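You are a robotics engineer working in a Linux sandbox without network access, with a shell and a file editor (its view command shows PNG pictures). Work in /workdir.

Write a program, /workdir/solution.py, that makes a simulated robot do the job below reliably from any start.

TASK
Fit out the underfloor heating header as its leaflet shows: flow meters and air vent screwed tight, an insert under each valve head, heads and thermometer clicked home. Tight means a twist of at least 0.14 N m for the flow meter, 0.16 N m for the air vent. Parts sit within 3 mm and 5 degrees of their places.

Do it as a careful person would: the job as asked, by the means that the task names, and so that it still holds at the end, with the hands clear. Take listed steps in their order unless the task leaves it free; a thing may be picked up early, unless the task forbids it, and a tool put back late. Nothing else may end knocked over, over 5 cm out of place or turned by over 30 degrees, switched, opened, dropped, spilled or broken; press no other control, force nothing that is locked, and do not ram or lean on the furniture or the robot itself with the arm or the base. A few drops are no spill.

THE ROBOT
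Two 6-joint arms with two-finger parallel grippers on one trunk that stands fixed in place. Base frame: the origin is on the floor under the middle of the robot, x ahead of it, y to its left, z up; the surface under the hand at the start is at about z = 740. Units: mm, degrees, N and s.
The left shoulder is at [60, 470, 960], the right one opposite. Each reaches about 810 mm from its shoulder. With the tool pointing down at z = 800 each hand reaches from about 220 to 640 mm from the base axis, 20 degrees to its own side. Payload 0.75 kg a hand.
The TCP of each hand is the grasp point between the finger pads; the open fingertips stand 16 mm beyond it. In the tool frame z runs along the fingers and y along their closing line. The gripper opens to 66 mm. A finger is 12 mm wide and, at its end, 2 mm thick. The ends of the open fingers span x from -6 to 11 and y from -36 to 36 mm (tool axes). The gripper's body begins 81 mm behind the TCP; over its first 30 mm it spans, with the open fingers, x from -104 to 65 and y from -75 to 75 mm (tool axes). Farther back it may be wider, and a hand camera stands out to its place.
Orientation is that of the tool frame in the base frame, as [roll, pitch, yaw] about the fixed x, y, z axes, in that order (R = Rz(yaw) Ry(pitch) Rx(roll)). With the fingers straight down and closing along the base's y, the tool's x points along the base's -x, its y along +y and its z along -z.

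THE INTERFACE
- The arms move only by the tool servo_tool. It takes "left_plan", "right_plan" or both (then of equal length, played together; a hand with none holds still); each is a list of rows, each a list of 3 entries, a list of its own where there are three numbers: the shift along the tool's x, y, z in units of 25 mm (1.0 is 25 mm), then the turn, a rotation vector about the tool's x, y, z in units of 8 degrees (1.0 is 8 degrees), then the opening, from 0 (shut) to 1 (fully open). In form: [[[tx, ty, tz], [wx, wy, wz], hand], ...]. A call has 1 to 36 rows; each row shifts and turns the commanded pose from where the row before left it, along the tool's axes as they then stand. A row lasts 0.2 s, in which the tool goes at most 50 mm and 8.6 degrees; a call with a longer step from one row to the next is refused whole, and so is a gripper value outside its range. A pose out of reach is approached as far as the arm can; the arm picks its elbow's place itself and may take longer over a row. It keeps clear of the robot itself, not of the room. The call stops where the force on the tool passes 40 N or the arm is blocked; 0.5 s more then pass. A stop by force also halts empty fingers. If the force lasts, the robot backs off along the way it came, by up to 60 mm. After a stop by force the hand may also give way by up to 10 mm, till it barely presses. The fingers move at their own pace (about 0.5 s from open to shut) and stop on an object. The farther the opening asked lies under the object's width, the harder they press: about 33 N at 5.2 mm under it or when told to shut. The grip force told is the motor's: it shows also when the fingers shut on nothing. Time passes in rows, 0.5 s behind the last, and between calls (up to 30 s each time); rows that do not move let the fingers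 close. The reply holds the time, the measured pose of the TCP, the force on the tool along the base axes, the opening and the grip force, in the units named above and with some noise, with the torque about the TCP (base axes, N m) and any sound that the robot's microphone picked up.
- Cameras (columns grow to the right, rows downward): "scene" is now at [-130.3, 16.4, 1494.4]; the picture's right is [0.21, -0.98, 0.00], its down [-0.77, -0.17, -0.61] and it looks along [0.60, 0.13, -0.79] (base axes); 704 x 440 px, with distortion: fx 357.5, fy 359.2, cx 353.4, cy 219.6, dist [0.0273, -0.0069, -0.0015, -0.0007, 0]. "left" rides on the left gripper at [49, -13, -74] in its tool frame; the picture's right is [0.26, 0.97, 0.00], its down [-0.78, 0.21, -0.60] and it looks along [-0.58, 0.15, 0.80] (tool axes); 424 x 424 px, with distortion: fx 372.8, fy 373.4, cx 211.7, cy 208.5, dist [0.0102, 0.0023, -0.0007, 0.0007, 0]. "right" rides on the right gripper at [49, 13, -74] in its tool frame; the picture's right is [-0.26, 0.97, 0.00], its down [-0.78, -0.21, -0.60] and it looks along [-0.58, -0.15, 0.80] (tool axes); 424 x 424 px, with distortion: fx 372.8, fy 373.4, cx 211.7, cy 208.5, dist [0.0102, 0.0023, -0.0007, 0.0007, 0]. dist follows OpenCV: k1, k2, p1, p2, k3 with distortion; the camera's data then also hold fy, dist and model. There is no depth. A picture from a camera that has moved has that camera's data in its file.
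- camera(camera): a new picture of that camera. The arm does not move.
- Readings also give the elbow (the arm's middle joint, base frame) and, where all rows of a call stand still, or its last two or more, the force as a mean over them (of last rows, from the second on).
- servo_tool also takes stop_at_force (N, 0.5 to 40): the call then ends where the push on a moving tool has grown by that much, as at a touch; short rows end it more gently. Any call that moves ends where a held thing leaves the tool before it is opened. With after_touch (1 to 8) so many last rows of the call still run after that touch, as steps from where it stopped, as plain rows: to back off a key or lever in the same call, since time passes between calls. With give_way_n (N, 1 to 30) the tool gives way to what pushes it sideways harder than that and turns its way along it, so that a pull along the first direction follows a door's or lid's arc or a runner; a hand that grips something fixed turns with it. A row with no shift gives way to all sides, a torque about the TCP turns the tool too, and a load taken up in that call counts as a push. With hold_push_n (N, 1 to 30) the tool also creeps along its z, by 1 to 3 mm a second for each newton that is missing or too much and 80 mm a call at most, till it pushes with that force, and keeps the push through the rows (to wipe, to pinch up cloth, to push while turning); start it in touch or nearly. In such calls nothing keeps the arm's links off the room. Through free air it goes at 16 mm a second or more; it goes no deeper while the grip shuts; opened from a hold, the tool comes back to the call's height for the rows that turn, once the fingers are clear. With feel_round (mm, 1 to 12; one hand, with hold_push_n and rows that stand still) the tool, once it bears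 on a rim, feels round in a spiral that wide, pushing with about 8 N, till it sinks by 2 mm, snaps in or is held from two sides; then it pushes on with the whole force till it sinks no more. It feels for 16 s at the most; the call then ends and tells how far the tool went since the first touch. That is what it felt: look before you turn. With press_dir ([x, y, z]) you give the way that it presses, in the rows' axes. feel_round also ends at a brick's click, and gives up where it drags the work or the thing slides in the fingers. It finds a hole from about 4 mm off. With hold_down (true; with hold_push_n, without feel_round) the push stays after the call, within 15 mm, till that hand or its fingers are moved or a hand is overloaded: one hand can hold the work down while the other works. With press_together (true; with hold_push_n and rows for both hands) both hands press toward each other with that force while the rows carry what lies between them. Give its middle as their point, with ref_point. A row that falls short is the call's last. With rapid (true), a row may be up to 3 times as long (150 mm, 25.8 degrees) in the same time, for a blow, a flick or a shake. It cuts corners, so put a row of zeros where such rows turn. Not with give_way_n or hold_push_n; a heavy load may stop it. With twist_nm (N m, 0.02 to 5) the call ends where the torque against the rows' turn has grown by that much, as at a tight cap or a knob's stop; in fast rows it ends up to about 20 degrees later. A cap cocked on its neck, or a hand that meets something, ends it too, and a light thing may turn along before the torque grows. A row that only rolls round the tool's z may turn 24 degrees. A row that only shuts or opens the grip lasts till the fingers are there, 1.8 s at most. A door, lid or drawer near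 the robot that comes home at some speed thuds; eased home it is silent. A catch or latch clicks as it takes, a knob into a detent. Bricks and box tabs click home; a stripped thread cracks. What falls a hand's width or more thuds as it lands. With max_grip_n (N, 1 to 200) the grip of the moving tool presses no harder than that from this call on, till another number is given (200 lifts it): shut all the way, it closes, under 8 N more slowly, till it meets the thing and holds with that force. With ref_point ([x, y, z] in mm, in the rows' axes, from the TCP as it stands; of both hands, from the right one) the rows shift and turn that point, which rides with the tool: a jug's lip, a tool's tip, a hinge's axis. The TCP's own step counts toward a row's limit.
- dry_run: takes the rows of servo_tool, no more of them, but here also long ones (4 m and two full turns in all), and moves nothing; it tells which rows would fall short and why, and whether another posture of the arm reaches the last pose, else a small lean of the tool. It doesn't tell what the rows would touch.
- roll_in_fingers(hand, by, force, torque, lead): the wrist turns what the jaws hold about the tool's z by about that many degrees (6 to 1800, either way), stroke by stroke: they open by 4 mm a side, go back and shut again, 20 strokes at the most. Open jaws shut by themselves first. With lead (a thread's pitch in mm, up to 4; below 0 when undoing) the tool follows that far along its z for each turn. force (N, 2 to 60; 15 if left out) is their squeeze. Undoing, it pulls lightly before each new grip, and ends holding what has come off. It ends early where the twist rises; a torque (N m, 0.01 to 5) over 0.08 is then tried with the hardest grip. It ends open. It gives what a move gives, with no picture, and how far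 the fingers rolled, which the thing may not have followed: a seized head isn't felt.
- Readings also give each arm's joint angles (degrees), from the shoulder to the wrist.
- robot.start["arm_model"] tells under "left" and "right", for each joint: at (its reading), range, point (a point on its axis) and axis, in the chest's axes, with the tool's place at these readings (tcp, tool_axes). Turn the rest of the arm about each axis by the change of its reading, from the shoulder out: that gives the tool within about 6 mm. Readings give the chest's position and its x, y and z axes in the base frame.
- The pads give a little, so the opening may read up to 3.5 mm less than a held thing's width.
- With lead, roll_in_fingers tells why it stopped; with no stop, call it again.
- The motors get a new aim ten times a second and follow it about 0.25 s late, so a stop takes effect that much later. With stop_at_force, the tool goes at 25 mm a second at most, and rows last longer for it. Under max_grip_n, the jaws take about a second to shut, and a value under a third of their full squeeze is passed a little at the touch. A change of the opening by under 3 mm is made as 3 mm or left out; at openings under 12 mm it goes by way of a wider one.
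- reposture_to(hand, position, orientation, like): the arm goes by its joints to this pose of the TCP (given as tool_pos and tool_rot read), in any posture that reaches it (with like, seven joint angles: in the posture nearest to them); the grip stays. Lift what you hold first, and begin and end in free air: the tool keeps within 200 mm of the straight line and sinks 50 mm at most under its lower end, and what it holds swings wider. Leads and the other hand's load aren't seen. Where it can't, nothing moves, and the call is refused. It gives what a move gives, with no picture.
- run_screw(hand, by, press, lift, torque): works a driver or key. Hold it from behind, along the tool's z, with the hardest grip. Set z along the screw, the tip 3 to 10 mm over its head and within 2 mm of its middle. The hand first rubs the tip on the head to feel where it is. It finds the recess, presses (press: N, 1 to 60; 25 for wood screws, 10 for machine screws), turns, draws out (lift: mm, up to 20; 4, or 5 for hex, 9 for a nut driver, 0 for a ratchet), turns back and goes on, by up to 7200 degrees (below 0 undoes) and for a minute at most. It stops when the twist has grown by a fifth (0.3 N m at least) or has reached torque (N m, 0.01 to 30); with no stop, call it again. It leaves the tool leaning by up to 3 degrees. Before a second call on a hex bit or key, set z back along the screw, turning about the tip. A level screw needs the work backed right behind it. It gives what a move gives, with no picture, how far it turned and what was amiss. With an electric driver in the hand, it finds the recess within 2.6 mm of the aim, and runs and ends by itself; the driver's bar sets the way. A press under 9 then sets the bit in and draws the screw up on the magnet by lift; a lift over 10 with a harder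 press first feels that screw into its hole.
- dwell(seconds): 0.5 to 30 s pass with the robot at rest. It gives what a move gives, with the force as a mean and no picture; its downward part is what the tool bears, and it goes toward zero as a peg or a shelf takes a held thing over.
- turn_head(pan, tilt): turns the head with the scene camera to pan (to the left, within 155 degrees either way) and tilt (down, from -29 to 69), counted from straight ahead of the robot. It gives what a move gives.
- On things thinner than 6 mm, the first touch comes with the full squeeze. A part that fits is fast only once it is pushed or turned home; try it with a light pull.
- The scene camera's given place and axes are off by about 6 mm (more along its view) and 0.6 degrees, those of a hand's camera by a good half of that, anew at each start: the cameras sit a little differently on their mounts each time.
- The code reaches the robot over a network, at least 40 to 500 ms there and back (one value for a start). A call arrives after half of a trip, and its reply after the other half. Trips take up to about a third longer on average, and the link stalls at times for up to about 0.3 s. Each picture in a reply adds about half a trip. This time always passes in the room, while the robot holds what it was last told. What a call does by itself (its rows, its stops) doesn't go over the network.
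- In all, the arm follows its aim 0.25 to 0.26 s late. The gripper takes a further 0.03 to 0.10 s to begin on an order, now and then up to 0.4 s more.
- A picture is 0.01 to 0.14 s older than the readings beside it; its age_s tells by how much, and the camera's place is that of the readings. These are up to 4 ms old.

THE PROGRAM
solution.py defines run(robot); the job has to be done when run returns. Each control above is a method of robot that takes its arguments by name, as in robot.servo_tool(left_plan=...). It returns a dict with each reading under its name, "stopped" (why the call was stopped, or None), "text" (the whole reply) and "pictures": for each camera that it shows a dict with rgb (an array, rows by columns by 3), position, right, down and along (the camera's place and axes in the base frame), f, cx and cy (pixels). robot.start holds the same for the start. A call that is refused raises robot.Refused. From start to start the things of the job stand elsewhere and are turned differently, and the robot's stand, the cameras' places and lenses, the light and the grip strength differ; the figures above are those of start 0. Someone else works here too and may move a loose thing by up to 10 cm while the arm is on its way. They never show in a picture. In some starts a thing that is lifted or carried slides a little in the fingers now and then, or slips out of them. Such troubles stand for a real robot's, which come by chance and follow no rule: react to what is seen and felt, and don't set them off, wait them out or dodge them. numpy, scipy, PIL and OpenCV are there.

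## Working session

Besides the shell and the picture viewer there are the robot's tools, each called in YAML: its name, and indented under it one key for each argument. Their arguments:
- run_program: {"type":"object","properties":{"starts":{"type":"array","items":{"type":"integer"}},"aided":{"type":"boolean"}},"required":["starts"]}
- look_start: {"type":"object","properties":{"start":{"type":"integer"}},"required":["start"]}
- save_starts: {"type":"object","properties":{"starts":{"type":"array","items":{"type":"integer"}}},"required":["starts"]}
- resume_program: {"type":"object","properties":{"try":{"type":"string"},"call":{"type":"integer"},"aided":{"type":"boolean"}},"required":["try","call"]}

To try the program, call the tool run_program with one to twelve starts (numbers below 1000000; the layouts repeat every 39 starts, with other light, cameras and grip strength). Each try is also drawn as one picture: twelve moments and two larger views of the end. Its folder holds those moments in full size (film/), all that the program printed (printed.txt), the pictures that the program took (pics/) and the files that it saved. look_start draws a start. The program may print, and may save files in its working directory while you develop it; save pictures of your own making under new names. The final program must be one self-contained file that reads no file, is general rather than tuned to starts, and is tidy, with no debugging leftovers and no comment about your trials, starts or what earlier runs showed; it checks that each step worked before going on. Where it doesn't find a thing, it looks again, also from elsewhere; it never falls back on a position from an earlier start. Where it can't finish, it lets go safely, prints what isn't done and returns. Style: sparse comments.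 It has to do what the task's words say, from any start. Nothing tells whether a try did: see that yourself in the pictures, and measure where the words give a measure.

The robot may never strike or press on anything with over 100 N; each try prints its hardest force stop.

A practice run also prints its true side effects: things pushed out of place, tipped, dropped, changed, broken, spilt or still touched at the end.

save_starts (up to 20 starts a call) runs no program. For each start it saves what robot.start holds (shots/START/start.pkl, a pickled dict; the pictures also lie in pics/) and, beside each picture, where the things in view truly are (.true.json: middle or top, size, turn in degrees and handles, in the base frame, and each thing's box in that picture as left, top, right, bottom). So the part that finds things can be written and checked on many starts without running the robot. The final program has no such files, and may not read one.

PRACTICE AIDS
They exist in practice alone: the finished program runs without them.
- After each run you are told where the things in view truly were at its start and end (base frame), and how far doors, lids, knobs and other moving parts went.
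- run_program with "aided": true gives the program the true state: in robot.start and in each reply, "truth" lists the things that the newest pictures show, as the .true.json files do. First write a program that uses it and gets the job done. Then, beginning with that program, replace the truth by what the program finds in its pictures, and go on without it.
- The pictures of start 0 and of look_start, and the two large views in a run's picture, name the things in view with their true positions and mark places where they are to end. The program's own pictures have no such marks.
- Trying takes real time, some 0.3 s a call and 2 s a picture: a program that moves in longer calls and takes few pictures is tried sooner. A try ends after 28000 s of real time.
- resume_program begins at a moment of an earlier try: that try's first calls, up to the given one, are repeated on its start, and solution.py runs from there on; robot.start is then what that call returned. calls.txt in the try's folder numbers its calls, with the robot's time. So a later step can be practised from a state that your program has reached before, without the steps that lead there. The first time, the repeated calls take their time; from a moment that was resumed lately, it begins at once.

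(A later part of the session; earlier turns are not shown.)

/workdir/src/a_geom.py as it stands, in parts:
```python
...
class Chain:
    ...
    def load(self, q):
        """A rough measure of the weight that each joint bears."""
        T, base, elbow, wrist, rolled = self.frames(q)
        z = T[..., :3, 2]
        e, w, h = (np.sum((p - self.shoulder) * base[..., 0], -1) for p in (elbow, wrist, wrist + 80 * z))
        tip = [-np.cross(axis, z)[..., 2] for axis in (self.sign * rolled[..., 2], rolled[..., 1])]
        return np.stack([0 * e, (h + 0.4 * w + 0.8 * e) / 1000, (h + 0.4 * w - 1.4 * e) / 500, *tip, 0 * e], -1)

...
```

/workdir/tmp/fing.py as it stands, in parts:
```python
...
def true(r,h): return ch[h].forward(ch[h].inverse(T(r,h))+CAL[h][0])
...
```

```bash
cd /workdir && cat src/d_sight.py src/e_arm.py
```

```text
# ---------------------------------------------------------------- pictures

# material: typical colour, spread of its brightness, spread of its hue
LOOKS = {
    TABLE: ((72, 88, 106), 0.25, 0.04), BRASS: ((150, 112, 40), 0.45, 0.10), BORE: ((80, 48, 10), 0.45, 0.15),
    STEEL: ((150, 145, 138), 0.45, 0.06), RED: ((165, 45, 42), 0.30, 0.12), BLUE: ((48, 80, 145), 0.30, 0.10),
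    WOOD: ((140, 108, 72), 0.35, 0.05), WHITE: ((185, 183, 178), 0.20, 0.03), GREY: ((90, 92, 94), 0.25, 0.04),
    BLACK: ((30, 30, 31), 0.40, 0.06), GLASS: ((135, 140, 143), 0.25, 0.06), PAPER: ((170, 163, 152), 0.30, 0.08),
    HAND: ((30, 28, 26), 0.45, 0.06), OTHER: ((100, 100, 100), 0.60, 0.30),
}
COLOUR, SHADE, TINT = (np.array([LOOKS[m][k] for m in sorted(LOOKS)], float) for k in range(3))


def contrasts():
    """For each two materials, the mix of R, G and B that tells them apart best."""
    spread = (SHADE ** 2)[:, None, None] * COLOUR[:, :, None] * COLOUR[:, None]
    spread += ((TINT * norm(COLOUR, axis=1)) ** 2)[:, None, None] * np.eye(3)
    return unit(np.linalg.solve(spread[:, None] + spread[None], (COLOUR[None] - COLOUR[:, None])[..., None])[..., 0])


CONTRAST = contrasts()


def camera_pose(picture):
    axes = np.array([picture["right"], picture["down"], picture["along"]]).T
    return pose(Rotation.from_matrix(axes).as_matrix(), picture["position"])


class View:
    """A picture with the camera's pose and what hides parts of it."""

    def __init__(self, picture, T, cover=()):
        self.T, self.cover = T, list(cover)
        self.f, self.c = np.array([picture["f"], picture["fy"]]), np.array([picture["cx"], picture["cy"]])
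        self.dist = picture["dist"]
        self.rgb = cv2.GaussianBlur(picture["rgb"].astype(np.float32), (0, 0), 0.6)
        self.size = np.array(self.rgb.shape[1::-1])

    @property
    def eye(self):
        return self.T[:3, 3]

    def moved(self, T, cover):
        view = copy.copy(self)
        view.T, view.cover = T, list(cover)
        return view

    def bend(self, n):
        k1, k2, p1, p2, _ = self.dist
        x, y = n[..., 0], n[..., 1]
        r = np.minimum(x * x + y * y, 2.0)
        s = 1 + k1 * r + k2 * r * r
        return np.stack([x * s + 2 * p1 * x * y + p2 * (r + 2 * x * x), y * s + p1 * (r + 2 * y * y) + 2 * p2 * x * y], -1)

    def pixels(self, X):
        return self.bend(X[..., :2] / np.maximum(X[..., 2:], 1.0)) * self.f + self.c

    def project(self, P):
        return self.pixels((P - self.eye) @ self.T[:3, :3])

    def rays(self, uv):
        n = goal = (uv - self.c) / self.f
        for _ in range(3):
            n = n + goal - self.bend(n)
        return unit(np.concatenate([n, np.ones(n.shape[:-1] + (1,))], -1)) @ self.T[:3, :3].T

    def inside(self, uv, rim=0):
        return np.all((uv >= rim) & (uv <= self.size - 1 - rim), -1)

    def cast(self, bodies, uv):
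        return cast(list(bodies) + self.cover, self.eye, self.rays(uv))


def sample(image, uv):
    flat = uv.reshape(-1, 2).astype(np.float32)
    grid = np.resize(flat, (len(flat) // 1024 + 1, 1024, 2))
    out = cv2.remap(image, grid, None, cv2.INTER_LINEAR, borderMode=cv2.BORDER_REPLICATE)
    return out.reshape((-1,) + image.shape[2:])[:len(flat)].reshape(uv.shape[:-1] + image.shape[2:])


class Outline:
    """Points on the edges of a body that a view should show."""

    def __init__(self, view, body, others=(), spacing=4.0):
        eye = apply(inv(body.T), view.eye)
        parts = [p.edges(eye, spacing * max(norm(eye - p.middle), 40) / view.f[0]) for p in body.pieces]
        P, D = (np.vstack(x) for x in zip(*parts))
        W = apply(body.T, P)
        uv = view.project(W)
        i = np.flatnonzero(view.inside(uv, 4))
        bodies = [body, *others]
        i = i[cast(bodies + view.cover, view.eye, unit(W[i] - view.eye))[0] > norm(W[i] - view.eye, axis=1) - 0.4]
        n = unit(view.project(W[i] + 0.1 * D[i] @ body.T[:3, :3].T) - uv[i])[:, ::-1] * [1, -1]
        _, stuff, face, owner = (x.reshape(2, -1) for x in view.cast(bodies, np.vstack([uv[i] - n, uv[i] + n])))
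        keep = (face[0] != face[1]) & (owner == 0).any(0) & (owner < len(bodies)).all(0) & (stuff != HAND).any(0)
        self.index = i[keep]
        self.view, self.P, self.uv, self.n, self.stuff = view, P[self.index], uv[self.index], n[keep], stuff[:, keep]
        self.plain = (self.stuff[0] == self.stuff[1]) | (self.stuff == OTHER).any(0)
        self.mix = np.where(self.plain[:, None], unit(np.ones(3)), CONTRAST[self.stuff[0], self.stuff[1]])

    def search(self, reach):
        """Keeps the strongest steps in colour across each point."""
        s = np.arange(-reach - 1.5, reach + 1.6, 0.5)
        line = self.uv[:, None] + s[:, None] * self.n[:, None]
        side = 1.3 * (self.n[:, ::-1] * [1, -1])[:, None]
        rgb = sum(sample(self.view.rgb, line + k * side) for k in (-1, 0, 1)) / 3
        value = np.einsum("nsc,nc->ns", rgb, self.mix)
        step = (value[:, 4:] - value[:, :-4] + value[:, 3:-1] - value[:, 1:-3]) / 3
        step = np.where(self.plain[:, None], np.abs(step), step)
        a, b, c = step[:, :-2], step[:, 1:-1], step[:, 2:]
        strength = np.where((b > a) & (b >= c), b / (rgb[:, 3:-3].mean(-1) + 25), 0)
        place = s[3:-3] + 0.25 * (a - c) / np.minimum(a + c - 2 * b, -1e-6) * (strength > 0)
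        best = np.argsort(-strength, 1)[:, :5]
        self.place = np.take_along_axis(place, best, 1)
        strength = np.maximum(np.take_along_axis(strength, best, 1), 0)
        self.strength = strength ** 2 / (strength ** 2 + 0.045 ** 2) * np.where(self.plain, 0.4, 1.0)[:, None]
        self.strength *= np.sqrt(strength / np.maximum(strength[:, :1], 1e-6))
        return self

    def offsets(self, X):
        """How far the points lie along their normals, given in the camera's frame."""
        return np.sum((self.view.pixels(X) - self.uv) * self.n, -1)

    def pull(self, at, width):
        """For points at these offsets: the way to the likeliest edge, and its weight."""
        gap = self.place - at[:, None]
        weight = self.strength / (1 + (gap / width) ** 2) ** 2
        k = weight.argmax(1)[:, None]
        return np.take_along_axis(gap, k, 1)[:, 0], np.take_along_axis(weight, k, 1)[:, 0]


def fit(body, views, others=(), spread=(20, 20, 20, 8, 8, 8), passes=((10, 6), (5, 3), (3, 1.5)), pivot=None, near=None):
    """Moves the body onto its edges in the views. It may leave `near` by about `spread`, in the pivot's axes.

    Returns how well the edges agree (0 to 1) and the information about the pose."""
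    near = body.T if near is None else near
    pivot = near if pivot is None else pivot
    rest, stiff = inv(pivot) @ near, 1 / np.square(spread, dtype=float)
    x, agreement, H = twist_of(inv(pivot) @ body.T @ inv(rest)), 0.0, np.zeros((6, 6))
    for reach, width in passes:
        lines = [o.search(reach) for o in (Outline(v, body, others) for v in views) if len(o.P) > 8]
        if not lines:
            return 0.0, H
        steps = [pivot @ twist(x + e) @ rest for e in 0.01 * np.eye(6)]
        slopes = [np.array([o.offsets(apply(inv(o.view.T) @ T, o.P)) for T in steps]).T / 0.01 for o in lines]
        A, dx = np.vstack(slopes), np.zeros(6)
        for narrow in np.linspace(1, 0.6, 8):
            gap, w = (np.concatenate(z) for z in zip(*(o.pull(J @ dx, width * narrow) for o, J in zip(lines, slopes))))
            H = A.T @ (A * w[:, None]) / (2 + width * width)
            dx += np.linalg.solve(H + np.diag(stiff), A.T @ (w * gap) / (2 + width * width) - stiff * (x + dx))
        x = x + dx
        body.T = pivot @ twist(x) @ rest
        agreement = w.sum() / sum(np.where(o.plain, 0.4, 1.0).sum() for o in lines)
    return agreement, H


def likeliest(view, body, poses, others=(), blur=2.5, keep=4):
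    """The few poses, among many with a similar look, whose edges best suit the blurred picture."""
    line = Outline(view, body, others, 2 * blur)
    pick = np.random.default_rng(0).permutation(np.flatnonzero(~line.plain | line.plain.all()))[:350]
    soft = cv2.GaussianBlur(view.rgb, (0, 0), blur)
    slope = np.dstack([g / (soft.mean(-1, keepdims=True) + 25) for g in np.gradient(soft, axis=(1, 0))]) * blur
    mix = (line.n[pick, :, None] * line.mix[pick, None]).reshape(-1, 6).astype(np.float32)
    scores = []
    for some in np.array_split(poses, len(poses) // 1000 + 1):
        uv = view.pixels(apply(inv(view.T) @ some, line.P[pick]))
        at = np.clip(np.round(uv).astype(int), 0, view.size - 1)
        step = np.einsum("knc,nc->kn", slope[at[..., 1], at[..., 0]], mix)
        scores.append((np.tanh(np.where(line.plain[pick], np.abs(step), step) / 0.08) * view.inside(uv)).sum(1))
    scores, found = np.concatenate(scores), []
    marks = view.pixels(apply(inv(view.T) @ poses, line.P[pick[:6]]))
    for _ in range(keep if len(pick) else 0):
        k = scores.argmax()
        found.append(poses[k])
        scores[norm(marks - marks[k], axis=-1).max(-1) < 5 * blur] = -np.inf
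    return found


def acquire(view, body, poses, others=(), blur=2.5, **limits):
    """Fits the body from the likeliest of these poses and keeps the best fit."""
    best = (0.0, np.zeros((6, 6)), body.T)
    for T in likeliest(view, body, poses, others, blur):
        body.T = T
        result = fit(body, [view], others, passes=((int(4 * blur), 3 * blur), (6, 4), (4, 2.5), (3, 1.5)), **limits)
        best = max(best, (*result, body.T), key=lambda r: r[0])
    body.T = best[2]
    return best[:2]


def grid(*ranges):
    return np.stack(np.meshgrid(*ranges, indexing="ij"), -1).reshape(-1, len(ranges))


def span(reach, step):
    return np.arange(-reach, reach + step / 2, step)
# ---------------------------------------------------------------- the arms

OPEN = 66.0
PER_ROW = np.array([3.0, 2.5, 3.0, 5.0, 4.0, 6.0])
REVERSAL = np.array([0.03, 0.08, 0.06, 0.2, 0.1, 0.2])
FLIP_COST = np.array([0.4, 2.0, 0.7, 0.3, 0.5, 0.1])


def lattice(corners, step):
    """Points on the faces of a six-sided block; its corners are given in the order of itertools.product."""
    c = np.reshape(corners, (2, 2, 2, 3)).astype(float)
    counts = [int(np.ceil(norm(np.diff(c, axis=k), axis=-1).max() / step)) + 1 for k in range(3)]
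    f = grid(*(np.linspace(0, 1, n) for n in counts))
    f = f[np.isin(f, (0, 1)).any(1)]
    w = np.stack([1 - f, f], -1)
    return np.einsum("ni,nj,nk,ijkc->nc", w[:, 0], w[:, 1], w[:, 2], c)


@functools.lru_cache(None)
def hull(opening, side):
    """Points on the hand, and the room that each of them needs."""
    def block(xs, ys, zs, step=20):
        return lattice(list(itertools.product(xs, ys, zs)), step)

    def prism(corners, ys, step):
        return lattice([(x, y, z) for x, z in corners for y in ys], step)

    tip = lattice(fingers(opening, -14)[0].corners, 6.5)
    root = fingers(opening)[0].corners[4:]
    finger = np.vstack([lattice(np.vstack([fingers(opening, -20)[0].corners[4:], root]), 13),
                        block((-27, 27), opening / 2 + np.array([4, 27]), (-62, -42), 18)])
    body = np.vstack([block((-28, 24), (-75, 75), (-100, -70), 26), block((-38, 38), (-36, 36), (-235, -130), 36),
                      prism([(46, -76), (56, -68), (53, -89), (63, -79)], -15 * side + np.array([-11, 11]), 12),
                      prism([(-58, -117), (-98, -99), (-67, -138), (-109, -119)], (-23, 23), 23)])
    parts = [(tip, 0.0), (tip * [1, -1, 1], 0.0), (finger, 2.0), (finger * [1, -1, 1], 2.0), (body, 4.0)]
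    return np.vstack([p for p, _ in parts]), np.concatenate([np.full(len(p), m) for p, m in parts])


class Slack:
    """Learns how far friction and weight leave each joint behind its command, for either way of moving.

    The last term is the drift of the command since it was last known."""

    def __init__(self):
        self.x = np.array([[0, 0, 0.13, 0, 0], [0, -1.6, 0.5, 0.75, 0], [-0.3, 0, 0.1, 0.3, 0],
                           [0, -0.3, 0.2, 0, 0], [0.05, -0.45, 0.22, 0, 0], [0, 0, 0.15, 0, 0]])
        self.P = np.tile(np.diag(np.square([0.1, 0.2, 0.08, 0.15, 0.1])), (6, 1, 1))

    @staticmethod
    def terms(load, way):
        return np.stack([np.ones_like(load), load, way, way * np.abs(load), np.ones_like(load)], -1)

    def lag(self, load, way):
        return np.sum(self.terms(load, way) * self.x, -1)

    def doubt(self, amount):
        self.P[:, 4, 4] += np.square(amount)

    def reset(self, amount):
        self.x[:, 4] = self.P[:, 4] = self.P[:, :, 4] = 0
        self.doubt(amount)

    def learn(self, load, way, lag, noise):
        a = self.terms(load, way)
        Pa = np.einsum("jkl,jl->jk", self.P, a)
        miss = lag - self.lag(load, way)
        spread = np.maximum(np.sum(a * Pa, 1), np.square(miss / 2))
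        Pa[:, 4] += spread - np.sum(a * Pa, 1)
        self.P[:, 4, 4] += spread - np.einsum("jk,jkl,jl->j", a, self.P, a)
        gain = Pa / (spread + noise ** 2)[:, None]
        self.x += gain * miss[:, None]
        self.P -= gain[:, :, None] * Pa[:, None]


class Arm:
    """Poses and joint angles are the true ones: the readings plus the calibrated offsets."""

    def __init__(self, robot, name):
        self.robot, self.name, self.side = robot, name, 1 if name == "left" else -1
        self.chain = Chain(robot.start["arm_model"][name], robot.start["chest position"])
        self.offset, self.slack, self.way = np.zeros(6), Slack(), np.zeros(6)
        self.take(robot.start)
        self.command, self.synced, self.goal = self.read, False, self.q
        self.given_mount = self.mount = inv(self.read) @ camera_pose(robot.start["pictures"][name])
        self.opening, self.force, self.heard = OPEN, 200, ""

    def take(self, reply):
        self.reply = reply
        turned = Rotation.from_euler("xyz", reply[self.name + "_tool_rot"], degrees=True).as_matrix()
        self.read = pose(turned, reply[self.name + "_tool_pos"])
        self.width = reply[self.name + "_grip_width"]
        rough = np.array(reply[self.name + "_joint angles"])[JOINTS]
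        fine = self.chain.inverse(self.read)
        self.angles = fine if np.all(np.abs(fine - rough) < 2) else rough

    @property
    def q(self):
        return self.angles + self.offset

    @property
    def T(self):
        return self.chain.forward(self.q)

    def solve(self, T):
        return self.chain.inverse(T)

    def ease(self, q):
        """Degrees to the nearest joint limit, stretched elbow or straight wrist."""
        q = q - self.offset
        low, high = np.maximum(self.chain.limits[:, 0] + 4, [-110, -60, 24, -170, 12, -170]), self.chain.limits[:, 1] - 5
        return np.nan_to_num(np.minimum(q - low, high - q).min(-1), nan=-99.0)

    def look(self):
        picture = self.robot.camera(camera=self.name)["pictures"][self.name]
        T = self.T
        return View(picture, T @ self.mount, [Body(fingers(self.width, -62, 0.5), T)])

    def send(self, aims, **options):
        """Plays commanded poses, one a row. Returns whether they were all played."""
        rows, last = [], self.command
        for aim in aims:
            x = twist_of(inv(last) @ aim)
            n = int(max(norm(x[:3]) / 48, norm(x[3:]) / 8.4)) + 1
            for T in blend(last, aim, np.arange(1, n + 1) / n):
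                x, last = twist_of(inv(last) @ T), T
                rows.append([(x[:3] / 25).tolist(), (x[3:] / 8).tolist(), self.opening / OPEN])
        for k in range(0, len(rows), 36):
            self.take(self.robot.servo_tool(**{self.name + "_plan": rows[k:k + 36]}, max_grip_n=self.force, **options))
            self.heard += self.reply["text"]
            if self.reply["stopped"]:
                self.command, self.synced, self.way, self.goal = self.read, False, np.zeros(6), self.q
                self.slack.reset(1.0)
                return False
        self.command = last
        return True

    def sync(self):
        """Makes the command known again; in free air only."""
        if not self.synced or np.abs(self.slack.x[:, 4] * [2, 1, 1, 0.4, 1, 0.4]).max() > 0.6:
            self.slack.reset(0.1)
            T = self.chain.forward(self.angles + self.slack.lag(self.chain.load(self.q), np.zeros(6)))
            rot = Rotation.from_matrix(T[:3, :3]).as_euler("xyz", degrees=True)
            self.take(self.robot.reposture_to(hand=self.name, position=T[:3, 3].tolist(), orientation=rot.tolist(),
                                              like=self.reply[self.name + "_joint angles"]))
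            self.command, self.synced, self.way = T, True, np.zeros(6)

    def play(self, Q, free=True, extra=0.0, rest=0, **options):
        """Follows joint angles, one set a row, with the command led by the joints' slack.

        In touch (not `free`) the path goes on from the last one's end, wherever the hand has got to."""
        Q, before = np.vstack([self.q if free else self.goal, Q]), self.angles
        ways, way, turned = [], self.way, Q[0]
        for q in Q[1:]:
            moves = (np.abs(q - turned) > REVERSAL) | ((q - turned) * way > 0)
            way, turned = np.where(moves, np.sign(q - turned), way), np.where(moves, q, turned)
            ways.append(way)
        ways = np.array(ways[:1] + ways)
        aims = Q - self.offset + self.slack.lag(self.chain.load(Q), ways) + extra
        moved = np.abs(np.diff(Q, axis=0)).sum(0)
        if free and self.synced:
            aims = np.where(moved < 0.01, np.nan_to_num(self.chain.inverse(self.command) - aims[-1]) + aims, aims)
        aims = np.vstack([aims[int(np.array_equal(ways[0], self.way)):]] + [aims[-1]] * rest)
        done = self.send(self.chain.forward(aims), **options)
        if done:
            self.goal, self.way = Q[-1], way
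            if free:
                self.slack.doubt(0.1 + 0.015 * np.sqrt(moved.max()))
                slid = (moved > 0.01) & (((self.angles - before) * way > 0.05) | (moved > 1) | ((Q[-1] - self.q) * way > 0.05))
                self.slack.learn(self.chain.load(self.q), way, aims[-1] - self.angles, np.where(slid, 0.05, 99.0))
        return done

    def joint_line(self, a, b, pace=1.0):
        n = int(np.abs((b - a) / PER_ROW).max() / pace) + 1
        return a + np.arange(1, n + 1)[:, None] / n * (b - a)

    def move(self, T, step=6.0, free=True, **options):
        """Goes straight to a pose, `step` mm a row."""
        start = self.T if free else self.chain.forward(self.goal)
        x = twist_of(inv(start) @ T)
        n = int(max(norm(x[:3]), 3 * norm(x[3:])) / step) + 1
        Q = self.solve(blend(start, T, np.arange(1, n + 1) / n))
        if self.ease(Q).min() < -9:
            raise Trouble("a straight move leaves the arm's reach")
        return self.play(Q, free, **options)

    def error(self, T):
        return np.r_[T[:3, 3] - self.T[:3, 3], turn_of(T[:3, :3] @ self.T[:3, :3].T)]

    def nudge(self, T, point, weight):
        """A small correction of a point of the tool, in which as few joints as possible reverse."""
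        arm, e, J = self.T[:3, :3] @ point, self.error(T), self.chain.jacobian(self.q)
        e[:3] += np.cross(np.radians(e[3:]), arm)
        J[:3] += np.cross(np.radians(J[3:].T), arm).T
        A, b, way = np.vstack([J * weight[:, None], 0.15 * np.eye(6)]), np.r_[e * weight, np.zeros(6)], np.where(self.way < 0, -1, 1)
        options = []
        for flips in [(), *itertools.combinations((0, 2, 3, 4, 5), 1), *itertools.combinations((0, 2, 3, 4, 5), 2)]:
            sign = np.where(np.isin(range(6), flips), -way, way)
            step, miss = nnls(A * sign, b)
            options.append((miss ** 2 + sum(FLIP_COST[j] ** 2 for j in flips), tuple(step * sign)))
        return self.play([self.q + min(options)[1]])

    def hand(self, opening, force=200):
        self.opening, self.force = float(np.clip(opening, 0, OPEN)), force
        self.send([self.command])

    def room(self, T, bodies, opening=None, load=None, cap=30.0):
        """The least room round the hand, and round points that it carries, at each pose."""
        points, need = hull(round(self.width if opening is None else opening), self.side)
        if load is not None:
            points, need = np.vstack([points, load]), np.r_[need, np.zeros(len(load))]
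        poses = T.reshape(-1, 4, 4)
        chunks = np.array_split(poses, len(poses) // 300 + 1)
        return np.concatenate([(gaps(apply(c, points), bodies, cap + 7) - need).min(-1) for c in chunks]).reshape(T.shape[:-2])

    def travel(self, q, bodies, load=None, pace=1.0):
        """Goes by the joints, with the shoulder raised on the way as far as obstacles ask."""
        self.sync()
        lift, best = np.array([0, 1.0, 0, 0, 0, 0]), None
        ends = self.room(self.chain.forward(np.array([self.q, q])), bodies, load=load)
        for a, b in sorted(itertools.product((0, 5, 11, 20, 32), repeat=2), key=sum):
            stops = [self.q, self.q - a * lift, q - b * lift, q]
            Q = np.vstack([self.joint_line(u, v, pace) for u, v in zip(stops, stops[1:]) if norm(u - v) > 1e-6] or [q[None]])
            T = self.chain.forward(Q)
            way = np.cumsum(norm(np.diff(T[:, :3, 3], axis=0, prepend=self.T[None, :3, 3]), axis=1))
            need = np.minimum(25, np.minimum(ends[0] - 2 + way / 6, ends[1] - 2 + (way[-1] - way) / 6))
            spare = (self.room(T, bodies, load=load) - need).min()
            if best is None or spare > best[0]:
                best = spare, Q
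            if spare >= 0:
                break
        if best[0] < -20:
            raise Trouble("no free way for the arm")
        if not self.play(best[1], rest=1):
            raise Trouble("the arm was stopped on its way: %s" % self.reply["stopped"])
```

```bash
cd /workdir && cat src/f_calib.py tmp/dev.py tmp/exp1.py tmp/lib.py
```

```text
# ---------------------------------------------------------------- calibration

def hand_poses(rng, n, tilts):
    """Random orientations of the tool, tilted from straight down by so many degrees."""
    lean = turn(heading(rng.uniform(0, 360, n)) * rng.uniform(*tilts, n)[:, None])
    return lean @ about(EZ, rng.uniform(0, 360, n)) @ np.diag([-1.0, 1, -1])


def viewpoints(arm, rng, target, distances, tilts, n=1500):
    """Reachable poses that put the target into the free part of the hand camera's picture."""
    R = hand_poses(rng, n, tilts)
    ray = unit(np.c_[rng.uniform(-0.1, 0.1, n), rng.uniform(-0.22, 0.02, n), np.ones(n)])
    seen = apply(arm.mount, ray * rng.uniform(*distances, n)[:, None])
    T = pose(R, target - (R @ seen[..., None])[..., 0])
    q = arm.solve(T)
    ok = (arm.ease(q) > 6) & (np.abs(q[:, 3]) < 110) & (np.abs(q[:, 5]) < 150)
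    return T[ok], q[ok]


class Calibration:
    """Finds the header's pose, the joints' offsets and the cameras' mounts from views of the header and the fingers."""

    SPREAD = np.r_[25, 25, 4, 2, np.tile(np.r_[[2.5] * 6, 3, 3, 5, 0.4, 0.4, 0.4], 2)]

    def __init__(self, arms, header):
        self.arms, self.header, self.guess = arms, header, header.T[:3, 3] * [1, 1, 0] + TOP * EZ
        self.x, self.sights, self.tips = np.zeros(28), [[] for _ in arms], [None for _ in arms]

    @staticmethod
    def whiten(information, floor):
        spread = np.linalg.inv(information + 1e-4 * np.eye(6)) + np.diag(np.square(floor))
        return np.linalg.cholesky(np.linalg.inv(spread)).T

    def unpack(self, x):
        own = x[4:].reshape(2, 12)
        mounts = [arm.given_mount @ twist(p[6:]) for arm, p in zip(self.arms, own)]
        return pose(about(EZ, x[3]), self.guess + x[:3]), own[:, :6], mounts

    def misfit(self, x):
        header, offsets, mounts = self.unpack(x)
        out = [x / self.SPREAD]
        for arm, offset, mount, sights, tips in zip(self.arms, offsets, mounts, self.sights, self.tips):
            if tips:
                out.append(tips[1] @ twist_of(inv(mount) @ tips[0]))
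            if sights:
                angles, seen, weight = map(np.array, zip(*sights))
                E = inv(arm.chain.forward(angles + offset) @ mount) @ header @ seen
                out.append((weight @ np.c_[E[:, :3, 3], turn_of(E[:, :3, :3])][..., None]).ravel())
        return np.concatenate(out)

    def solve(self):
        self.x = least_squares(self.misfit, self.x, loss="soft_l1", f_scale=1.5, x_scale=self.SPREAD).x
        self.header.T, offsets, mounts = self.unpack(self.x)
        for arm, offset, mount in zip(self.arms, offsets, mounts):
            arm.offset, arm.mount = offset, mount

    def see_fingers(self, arm, views):
        hand, backdrop = Body(fingers(arm.width, -55)), [Body([box(PAPER, (-900, 900), (-900, 900), (200, 210))])]
        views = [view.moved(arm.given_mount, ()) for view in views]
        limits = dict(spread=(3, 3, 5, 0.4, 0.4, 0.4), pivot=arm.given_mount, near=np.eye(4))
        shifts = grid(span(9, 0.75), span(9, 0.75), span(12, 2)) @ arm.given_mount[:3, :3].T
        acquire(views[0], hand, pose(None, shifts), backdrop, **limits)
        agreement, information = fit(hand, views, backdrop, passes=((4, 2.5), (3, 1.5)), **limits)
        if agreement > 0.3:
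            floor = [0.25, 0.25, 0.4, 0.15, 0.15, 0.15]
            self.tips[self.arms.index(arm)] = inv(hand.T) @ arm.given_mount, self.whiten(information / len(views), floor)
            self.solve()
        return agreement

    def see_header(self, arm, view, others, doubt):
        """Adds a view in which the header may be off by `doubt` degrees."""
        body = Body(HEADER, self.header.T)
        if doubt > 1:
            turns = grid(span(doubt, 0.6), span(doubt, 0.6), span(min(doubt, 6), 2))
            poses = view.T @ pose(turn(turns)) @ inv(view.T) @ body.T
            agreement, information = acquire(view, body, poses, others, spread=(40, 40, 40, 8, 8, 8), pivot=view.T)
        else:
            agreement, information = fit(body, [view], others, (3, 3, 3, 1, 1, 1), ((6, 4), (4, 2.5), (3, 1.5)), view.T)
        if agreement > 0.24:
            sight = arm.angles, inv(body.T) @ view.T, self.whiten(information, [0.2, 0.2, 0.2, 0.06, 0.06, 0.06])
            self.sights[self.arms.index(arm)].append(sight)
            self.solve()
        return agreement

    def best_views(self, arm, rng, bodies, count):
        """Postures that tell most about the offsets, in an order with little travel."""
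        middle = apply(self.header.T, np.array([-10, 30.0 * arm.side, 55]))
        T, q = viewpoints(arm, rng, middle, (190, 300), (0, 65), 2500)
        eyes = (T @ arm.mount)[:, :3, 3]
        ok = (arm.room(T, bodies, OPEN, cap=60) > 45) & (unit(eyes - middle)[:, 2] > 0.45)
        q = q[ok]
        camera = arm.chain.forward(q) @ arm.mount
        moved = [arm.chain.forward(q + e) @ arm.mount for e in np.eye(6)] + [camera @ twist(e) for e in np.eye(6)]
        moved += [shifted(camera, e) for e in np.eye(3)]
        E = inv(camera) @ np.array(moved)
        A = np.concatenate([E[..., :3, 3] / 0.6, turn_of(E[..., :3, :3].reshape(-1, 3, 3)).reshape(15, -1, 3) / 0.12], -1)
        gains, known, chosen = np.einsum("ank,bnk->nab", A, A), np.diag(1 / np.square([2.5] * 6 + [0.3] * 6 + [20, 20, 3])), []
        for _ in range(min(count, len(q))):
            k = np.linalg.slogdet(known + gains)[1].argmax()
            known, gains[k] = known + gains[k], 0
            chosen.append(q[k])
        order = [arm.q]
        while chosen:
            order.append(chosen.pop(int(np.argmin([np.abs((c - order[-1]) / PER_ROW).max() for c in chosen]))))
        return order[1:]
import pickle,time,os
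np.set_printoptions(suppress=True,linewidth=220,precision=2)
class Tap:
    """dev: logs all calls"""
    def __init__(s,robot): s._r=robot; s.start=robot.start; s.Refused=robot.Refused; s.log=[]; s.n=0; s.truth={}
    def __getattr__(s,k):
        f=getattr(s._r,k)
        def g(**a):
            r=f(**a); s.n+=k!='camera' or 0
            s.log.append((k,a,{x:y for x,y in r.items() if x!='pictures'})); return r
        return g
def park(arm): return arm.solve(pose(np.diag([-1.,1,-1]),[300,400*arm.side,1020]))
def start0(robot):
    arms=[Arm(robot,h) for h in('left','right')]; x,guess,_=pickle.load(open('/workdir/runs/008_start0/log.pkl','rb'))
    header=Body(HEADER,pose(None,guess)); cal=Calibration(arms,header); cal.guess=guess; cal.x=x
    header.T,off,mounts=cal.unpack(x)
    for a,o,m in zip(arms,off,mounts): a.offset,a.mount=o,m
    pass
    return arms,header,cal
def grip_pose(theta,h,d,spin=0):
    R=about(EZ,spin)@about(EY,-theta)@np.diag([-1.,1,-1]); return pose(R,h*EZ-R@np.array([2,0,d]))
def tell(arm,tag=''):
    r=arm.reply; n=arm.name; extra=[l for l in r['text'].split('\n') if not any(l.startswith(k) for k in('t:','left_','right_','chest','head','left joints','right joints'))]
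    print(tag,'t',r['t'],'p',arm.T[:3,3],'F',r[n+'_ft_force'],'M',r[n+'_wrist_torque'],'w',arm.width,r[n+'_gripper_force'],'lag',arm.chain.inverse(arm.command)-arm.angles,extra)
def save(obj,name):
    class P(pickle.Pickler):
        def persistent_id(s,o):
            if isinstance(o,Tap): return 'robot'
            if isinstance(o,type) and globals().get(o.__name__) is o and o.__module__==Arm.__module__: return 'c:'+o.__name__
            if isinstance(o,Kind): return 'k:%d'%KINDS.index(o)
            for k in('HEADER','LEAFLET','BENCH'):
                if o is globals()[k]: return 'c:'+k
            for i,k in enumerate(KINDS):
                if o is k.pieces: return 'p:%d'%i
    P(open(name,'wb')).dump(obj)
def load(name,robot=None):
    class U(pickle.Unpickler):
        def persistent_load(s,k): return robot if k=='robot' else globals()[k[2:]] if k[0]=='c' else KINDS[int(k[2:])] if k[0]=='k' else KINDS[int(k[2:])].pieces
    return U(open(name,'rb')).load()
def upright(T,u):
    z=T[:3,2]; x=unit(u-z*(u@z)); return pose(np.c_[x,np.cross(z,x),z],T[:3,3])
def spun(T,deg): return T@pose(about(EZ,deg))
import pickle,time
np.set_printoptions(suppress=True,linewidth=220,precision=2)
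def park(arm): return arm.solve(pose(np.diag([-1.,1,-1])@about(EZ,0),[300,400*arm.side,1020]))
def run(robot):
    rng=np.random.default_rng(0); arms=[Arm(robot,h) for h in('left','right')]
    p=robot.start['pictures']['scene']; v=View(p,camera_pose(p)); header=Body(HEADER,pose(None,[540,20,TOP]))
    a,_=acquire(v,header,pose(None,grid(span(160,5),span(200,5),[0])+[540,20,TOP]),[Body(BENCH,header.T)],blur=1.5,spread=(20,20,8,.7,.7,2))
    cal=Calibration(arms,header); cal.solve(); print('header',a,twist_of(header.T))
    world=lambda:[header,Body(LEAFLET,header.T),Body(BENCH,header.T)]
    for arm in arms: arm.travel(park(arm),world()); print('park',arm.error(arm.chain.forward(park(arm))),arm.reply['t'])
    log=[]
    for arm in arms:
        p=robot.start['pictures'][arm.name]; views=[View(p,np.eye(4))]; print('fingers',cal.see_fingers(arm,views),cal.x[4:].reshape(2,12)[:,6:])
        t=time.process_time(); Q=cal.best_views(arm,rng,world(),7); print('plan',time.process_time()-t)
        for k,q in enumerate(Q):
            arm.travel(q,world()); e=q-arm.q; v=arm.look(); views.append(v); t=time.process_time()
            a=cal.see_header(arm,v,world()[1:],10 if k<2 else 5); print(arm.name,q.round(),'err',e,'agree',round(a,2),'hdr',twist_of(header.T)[[0,1,2,5]],'off',arm.offset,round(time.process_time()-t,1),arm.reply['t'])
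            log.append((arm.name,v,arm.angles))
        print('fingers',cal.see_fingers(arm,views),cal.x[4:].reshape(2,12)[:,6:]); print('misfit',cal.misfit(cal.x)[28:].std())
        for tilt,port in((45,1),(55,2)):
            P=apply(header.T,np.array([FLOW_X,LOOPS_Y[port] if arm.side>0 else END_Y,150])); b=bearing(P-arm.chain.shoulder)
            T=pose(about(EZ,b+5)@about(EY,-tilt)@np.diag([-1.,1,-1]),P); q=arm.solve(T); print('q',q,arm.ease(q))
            if arm.ease(q)<-5: continue
            arm.travel(q,world()); print(' travel',arm.error(T))
            for dz in(0,-20,-3,-3,3,20):
                T=shifted(T,[0,0,dz])
                if dz: arm.move(T); print(' move',dz,arm.error(T))
                for i in range(4):
                    if arm.settle(T,.4,1): break
                    print('    settle',arm.error(T))
            print(arm.slack.x.T)
        arm.travel(park(arm),world())
    print(robot.dwell(seconds=.5)['t'])
    pickle.dump((cal.x,cal.guess,[(n,v.__dict__|{'cover':[]},a) for n,v,a in log]),open('log.pkl','wb'))
import glob,pickle,sys,time,json,os,warnings
for _f in sorted(glob.glob('/workdir/src/*.py')): exec(compile(open(_f).read(),_f,'exec'))
np.set_printoptions(suppress=True,linewidth=220,precision=2)
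def canvas(view,s=2,gamma=.75):
    return cv2.resize((255*np.clip(view.rgb/255,0,1)**gamma).astype(np.uint8),None,fx=s,fy=s,interpolation=cv2.INTER_CUBIC)
def dots(im,uv,s,col=(0,255,0)):
    col=np.broadcast_to(col,(len(uv),3))
    for p,c in zip(uv,col):
        x,y=((p+.5)*s-.5).round().astype(int)
        if 0<=x<im.shape[1]-1 and 0<=y<im.shape[0]-1: im[y:y+1+(s>2.5),x:x+1+(s>2.5)]=c
    return im
def sheet(ims,cols,f='/workdir/tmp/a.png'):
    H=max(i.shape[0] for i in ims);W=max(i.shape[1] for i in ims)
    ims=[cv2.copyMakeBorder(np.ascontiguousarray(i),0,H-i.shape[0],0,W-i.shape[1],0) for i in ims]
    while len(ims)%cols: ims.append(np.zeros((H,W,3),np.uint8))
    cv2.imwrite(f,np.vstack([np.hstack(ims[i:i+cols]) for i in range(0,len(ims),cols)])[...,::-1])
def overlay(view,bodies,others=(),s=2,rot=True,text=''):
    im=canvas(view,s)
    for b in bodies:
        o=Outline(view,b,[x for x in list(bodies)+list(others) if x is not b],2.0); dots(im,o.uv,s,np.where(o.plain[:,None],(255,0,255),(0,255,0)))
    if rot and im.shape[0]==im.shape[1]: im=im[::-1,::-1].copy()
    cv2.putText(im,text,(3,16),0,.55,(255,255,0),1)
    return im
def mkview(d):
    v=View.__new__(View); v.__dict__.update(d); return v
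def trace(log,name,start):
    """per servo call: commanded joints, measured joints, reply"""
    ch=Chain(start['arm_model'][name],start['chest position']); out=[]; C=None
    rd=lambda r:pose(Rotation.from_euler('xyz',r[name+'_tool_rot'],degrees=True).as_matrix(),r[name+'_tool_pos'])
    for i,(k,a,r) in enumerate(log):
        if k=='reposture_to' and a['hand']==name: C=pose(Rotation.from_euler('xyz',a['orientation'],degrees=True).as_matrix(),a['position'])
        elif k=='servo_tool' and name+'_plan' in a:
            for t,w,h in a[name+'_plan']: C=C@twist(np.r_[np.array(t)*25,np.array(w)*8])
        else: continue
        out.append((i,ch.inverse(C),ch.inverse(rd(r)),r,a))
    return ch,out
```

```bash
cd /workdir && cat tmp/exp4.py tmp/exp5.py; cat shots/0/pics/*scene*.true.json | head -c 2500; ls shots/0 shots/0/pics
```

```text
def run(robot):
    robot=Tap(robot); views=[]
    try: go(robot,views)
    finally: pickle.dump((robot.log,views),open('log.pkl','wb'))
def go(robot,views):
    arms,header,cal=start0(robot); L,R=arms; arm=L
    world=[header,Body(LEAFLET,header.T),Body(BENCH,header.T)]
    shift=header.T[:3,3]-[512,70,740]; world.append(Body([box(WOOD,(-55,55),(-80,80),(0,20))],pose(None,np.array([477,338,740])+shift)))
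    def look(tag):
        v=arm.look(); views.append((tag,v.__dict__|{'cover':[]},arm.T,arm.width,len(robot.log))); return v
    for a in arms: a.travel(park(a),world)
    G=grip_pose(48,25,6); c=np.array([363,222,753]); yaw=-13
    for attempt in range(3):
        a=heading(yaw); part=Body(METER.pieces,along(c+shift-36*a,a))
        T=upright(part.T,-EZ)@G; pre=T@pose(None,[0,0,-45]); print('q',arm.solve(T),arm.room(T,world,40))
        arm.hand(40); arm.travel(arm.solve(pre),world+[part]); v=look('pre'); robot.camera(camera='scene')
        t=min((t for t in robot.log[-1][2]['truth'] if t['name']=='flow meter'),key=lambda t:norm(np.array(t['centre'])-c)) if attempt<2 else None; print(t)
        if t is None or norm(np.array(t['centre'])-c)<5: break
        c,yaw=np.array(t['centre']),t['yaw']
    for k in range(2): print(fit(part,[v],world,(6,6,6,3,3,.01),((14,9),(8,5),(5,3),(3,1.5)))[0],apply(part.T,36*EZ)-shift,part.T[:3,2])
    T=upright(part.T,-EZ)@G
    arm.move(T@pose(None,[0,0,-15])); print(arm.error(T@pose(None,[0,0,-15]))); arm.move(T,3); print(arm.error(T)); look('around')
    arm.hand(0,10); tell(arm,'grip10'); arm.hand(0,20); tell(arm,'grip20'); arm.hand(0,200); tell(arm,'grip'); look('gripped')
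    held=inv(arm.T)@upright(part.T,-EZ)
    arm.move(shifted(arm.T,[0,0,80])); tell(arm,'lifted'); v=look('lifted')
    part.T=arm.T@held; print(fit(part,[v],world,(2,1,2,1,4,.01))[0]); h2=inv(arm.T)@part.T; print('slip',twist_of(inv(held)@h2)); held=h2
    port=header.T@pose(None,[FLOW_X,LOOPS_Y[2],RIM]); b=bearing(port[:3,3]-arm.chain.shoulder)
    at=lambda z,spin,d=(0,0):shifted(port,[d[0],d[1],0])@pose(about(EZ,spin),[0,0,z])
    spin=b+10; print('q',arm.solve(at(30,spin)@inv(held)),arm.solve(at(-10,spin)@inv(held)))
    arm.travel(arm.solve(at(45,spin)@inv(held)),world,apply(held,np.array([[0,0,0.],[0,0,70]])))
    rel=lambda:twist_of(inv(port)@spun(arm.T@held,-spin))
    for z in (20,10):
        T=at(z,spin)@inv(held); arm.move(T,4); v=look('over'); part.T=arm.T@held; hd=Body(HEADER,header.T)
        a1=fit(part,[v],world,(2,1,2,1,4,.01))[0]; a2=fit(hd,[v],[part]+world[1:],(2,2,2,.3,.3,.3),((6,4),(4,2.5),(3,1.5)),port)[0]
        h2=inv(arm.T)@part.T; print('slip',twist_of(inv(held)@h2)); held=h2; port=hd.T@pose(None,[FLOW_X,LOOPS_Y[2],RIM])
        print('over',z,a1,a2,'hdr',twist_of(inv(header.T)@hd.T),'rel',rel())
    W=np.array([1,1,.25,.35,.35,.1])
    for d in((0,3),(-2,0),(0,-2),(1.3,0),(0,1.3),(0,0)):
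        print('--- offset',d)
        arm.move(at(22,spin,d)@inv(held),4,free=False); arm.move(at(10,spin,d)@inv(held),4); print('rel',rel())
        for z in(7.5,5,3):
            arm.nudge(at(z,spin,d)@inv(held),held[:3,3],W); print('nudge',rel())
        z0=rel()[2]; start=arm.chain.forward(arm.goal)
        for z in (-2,-5,-9,-14,-19):
            ok=arm.move(shifted(start,[0,0,z-z0]),2,free=False); print('down',z,rel(),arm.reply['left_ft_force'],arm.reply['stopped'])
        v=look('in %s'%(d,)); part.T=arm.T@held; print(fit(part,[v],world,(2,1,2,1,4,.01))[0],'slip',twist_of(inv(held)@inv(arm.T)@part.T))
    tell(arm); print('calls',robot.n)
    save((arms,header,world,part,held,port,spin),'state.pkl')
def run(robot):
    robot=Tap(robot); views=[]
    try: go(robot,views)
    finally: pickle.dump((robot.log,views),open('log.pkl','wb'))
def go(robot,views):
    print(robot.start.keys())
    arms,header,world,part,held,port,spin=load('/workdir/runs/012_start0/state.pkl',robot); arm=arms[0]
    arm.take(robot.start); arm.command=arm.read; arm.synced=False; arm.slack=Slack(); arm.way=np.zeros(6)
    def look(tag):
        v=arm.look(); views.append((tag,v.__dict__|{'cover':[]},arm.T,arm.width,len(robot.log))); return v
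    def truth():
        return [(t['centre'],t['yaw'],t['tilt']) for t in robot.log[-1][2].get('truth',[]) if t['name']=='flow meter' and t['centre'][2]>800]
    p=robot.camera(camera='left')['pictures']['left']; print({k:v for k,v in p.items() if k!='rgb'})
    arm.hand(50); tell(arm,'open'); arm.command=arm.read; arm.sync(); tell(arm,'synced')
    part.T=header.T@pose(None,[FLOW_X,LOOPS_Y[2],RIM-8]); b=bearing(part.T[:3,3]-arm.chain.shoulder); spins=b+np.arange(-90,91,3.)
    for th in range(20,60,5):
        T=spun(part.T,spins)@grip_pose(th,25,6); q=arm.solve(T); ok=arm.ease(q)>2; r=np.full(len(T),-9.); r[ok]=arm.room(T[ok],world,36); print(th,(spins-b)[ok&(r>1)],q[ok][:,4].min() if ok.any() else 0)
    G=grip_pose(35,25,6); hi,lo=b+30,b-30
    at=lambda s:spun(part.T,s)@G
    arm.hand(38); arm.move(at(spin),3); arm.play(arm.solve(at(np.linspace(spin,hi,6)[1:])),rest=1); v=look('start')
    print(fit(part,[v],world,(2,2,3,.1,.1,.01))[0],twist_of(inv(header.T)@part.T))
    for k in range(26):
        force=10 if k<20 else 15 if k<23 else 20
        e=arm.error(at(hi)); arm.hand(0,force); e2=arm.error(at(hi)); g=arm.reply['left_gripper_force']
        arm.goal=arm.solve(at(hi)); ok=arm.play(arm.solve(at(np.linspace(hi,lo,13)[1:])),free=False,rest=2); r=arm.reply
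        F,M=np.array(r['left_mean force']),np.array(r['left_wrist_torque']); Mz=(M+np.cross(arm.T[:3,3]-part.T[:3,3],F)/1000)
        print(k,'grip',g,arm.width,'err',e[:3],e2[:3],'end',arm.error(at(lo)),'F',F,'M',Mz,truth(),r['stopped'],[l for l in r['text'].split('\n') if not l.startswith(('t:','left','right','chest','head','truth'))])
        arm.hand(36); arm.play(arm.solve(at(np.linspace(lo,hi,9)[1:])),rest=1)
        if k%3==2:
            v=look(str(k)); print('   fit',fit(part,[v],world,(.5,.5,3,.1,.1,.01))[0],twist_of(inv(header.T)@part.T),truth())
    save((arms,header,world,part,held,port,spin),'state.pkl')
{"time_s": 0.0, "things": [{"name": "valve insert", "centre": [618.0, 460.0, 758.0], "size": [22.0, 22.0, 36.0], "yaw": -131.0, "tilt": 0, "foot_top_z": [740.0, 776.0], "box": [257, 149, 265, 160]}, {"name": "valve insert", "centre": [414.0, 86.0, 758.0], "size": [22.0, 22.0, 36.0], "yaw": 119.0, "tilt": 0, "foot_top_z": [740.0, 776.0], "box": [367, 222, 376, 234]}, {"name": "valve insert", "centre": [377.0, 31.0, 758.0], "size": [22.0, 22.0, 36.0], "yaw": -17.0, "tilt": 0, "foot_top_z": [740.0, 776.0], "box": [386, 237, 395, 250]}, {"name": "flow meter", "centre": [363.0, 222.0, 753.0], "size": [26.0, 26.0, 72.0], "yaw": -13.0, "tilt": 90, "foot_top_z": [740.0, 766.0], "box": [306, 224, 323, 248]}, {"name": "valve head", "centre": [462.0, -134.0, 760.0], "size": [40.0, 40.0, 54.0], "yaw": 82.0, "tilt": 89, "foot_top_z": [740.0, 780.0], "box": [446, 216, 471, 236]}, {"name": "flow meter", "centre": [368.0, 329.0, 753.0], "size": [26.0, 26.0, 72.0], "yaw": -38.0, "tilt": 90, "foot_top_z": [740.0, 766.0], "box": [261, 219, 288, 237]}, {"name": "valve head", "centre": [329.0, 136.0, 760.0], "size": [40.0, 40.0, 54.0], "yaw": -174.0, "tilt": 89, "foot_top_z": [740.0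, 780.0], "box": [335, 240, 353, 265]}, {"name": "flow meter", "centre": [364.0, 422.0, 753.0], "size": [26.0, 26.0, 72.0], "yaw": -91.0, "tilt": 90, "foot_top_z": [740.0, 766.0], "box": [226, 216, 254, 228]}, {"name": "valve head", "centre": [338.0, -113.0, 760.0], "size": [40.0, 40.0, 54.0], "yaw": 18.0, "tilt": 89, "foot_top_z": [740.0, 780.0], "box": [437, 252, 460, 279]}, {"name": "air vent", "centre": [583.0, -107.0, 756.0], "size": [32.0, 32.0, 71.0], "yaw": -100.0, "tilt": 90, "foot_top_z": [733.0, 778.0], "box": [443, 181, 458, 201]}, {"name": "thermometer", "centre": [373.0, -292.0, 755.0], "size": [40.0, 40.0, 30.0], "yaw": 123.0, "tilt": 0, "foot_top_z": [740.0, 770.0], "box": [518, 258, 538, 276]}, {"name": "drilled block", "centre": [477.0, 338.0, 750.0], "size": [160.0, 110.0, 20.0], "yaw": -90.0, "tilt": 0, "foot_top_z": [740.0, 759.0], "box": [250, 176, 318, 219]}, {"name": "drilled block", "centre": [557.0, -186.0, 751.0], "size": [125.0, 50.0, 22.0], "yaw": -90.0, "tilt": 0, "foot_top_z": [740.0, 761.0], "box": [454, 191, 505, 217]}, {"name": "leaflet", "centre": [721.0, 70.0, 873.0], "size": [420.0, 193.0, 265.0], "yaw": -90.0, "tilt": 0, "foot_top_z": [740.0, 1005.0], "box": [320, 54, 488, 186]}]}shots/0:
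pics
start.pkl

shots/0/pics:
000_left.json
000_left.png
000_left.true.json
000_right.json
000_right.png
000_right.true.json
000_scene.json
000_scene.png
000_scene.true.json
```

View /workdir/start0/pics/000_scene.png

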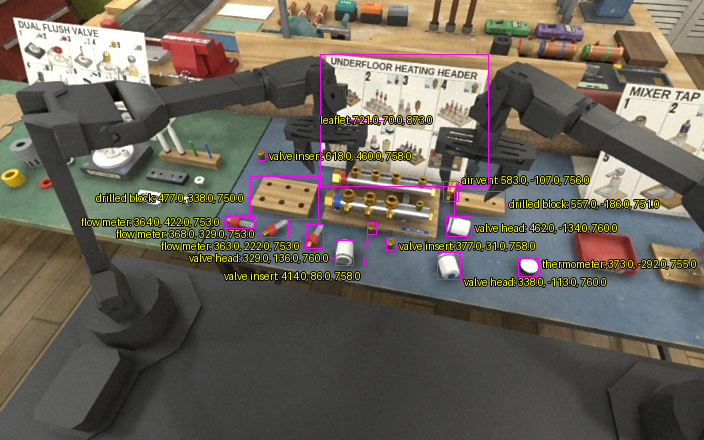

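```bash
cd /workdir && cat > tmp/dist.py <<'E'
exec(open('/workdir/tmp/lib.py').read())
H=pickle.load(open('tmp/hxy.pkl','rb'))
im=np.full((700,1400,3),255,np.uint8); col={'flow meter':(255,0,0),'valve insert':(200,150,0),'valve head':(0,0,255),'air vent':(0,160,0),'thermometer':(0,0,0),'drilled block':(255,0,255)}
R=[]
for s in range(39):
    seen={}
    for c in('scene','left','right'):
        for t in json.load(open(f'shots/{s}/pics/000_{c}.true.json'))['things']: seen[tuple(t['centre'])]=t
    for t in seen.values():
        if t['name'] in col:
            d=np.array(t['centre'][:2])-H[s][:2]; R.append((*d,*t['centre'])); cv2.circle(im,(int(700-d[1]),int(350-d[0])),4,col[t['name']],-1)
            if t['name']=='drilled block' and abs(t['yaw']+90)>2: print(s,d,t['yaw'],t['size'])
            if t['name']!='drilled block' and t['centre'][2]>761: print(s,t['name'],d,t['centre'],t['tilt'])
    if len(seen)!=14: print(s,len(seen))
cv2.rectangle(im,(550,265),(850,435),(0,0,0)); cv2.line(im,(490,238),(910,238),(0,0,0)); cv2.line(im,(0,600),(1400,600),(0,0,0))
R=np.array(R); print(R.min(0),R.max(0)); cv2.imwrite('tmp/a.png',im[...,::-1])
E
python3 tmp/dist.py
```

```text
1 13
2 13
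5 15
7 15
8 15
10 15
11 13
12 15
15 13
17 15
20 13
21 15
22 16
23 15
24 13
25 12
26 16
27 15
28 15
29 12
31 13
32 13
33 12
35 15
36 [  38. -284.] -103.0 [125.0, 50.0, 22.0]
37 13
[-221. -431.  274. -498.  750.] [233. 421. 755. 491. 760.]
```

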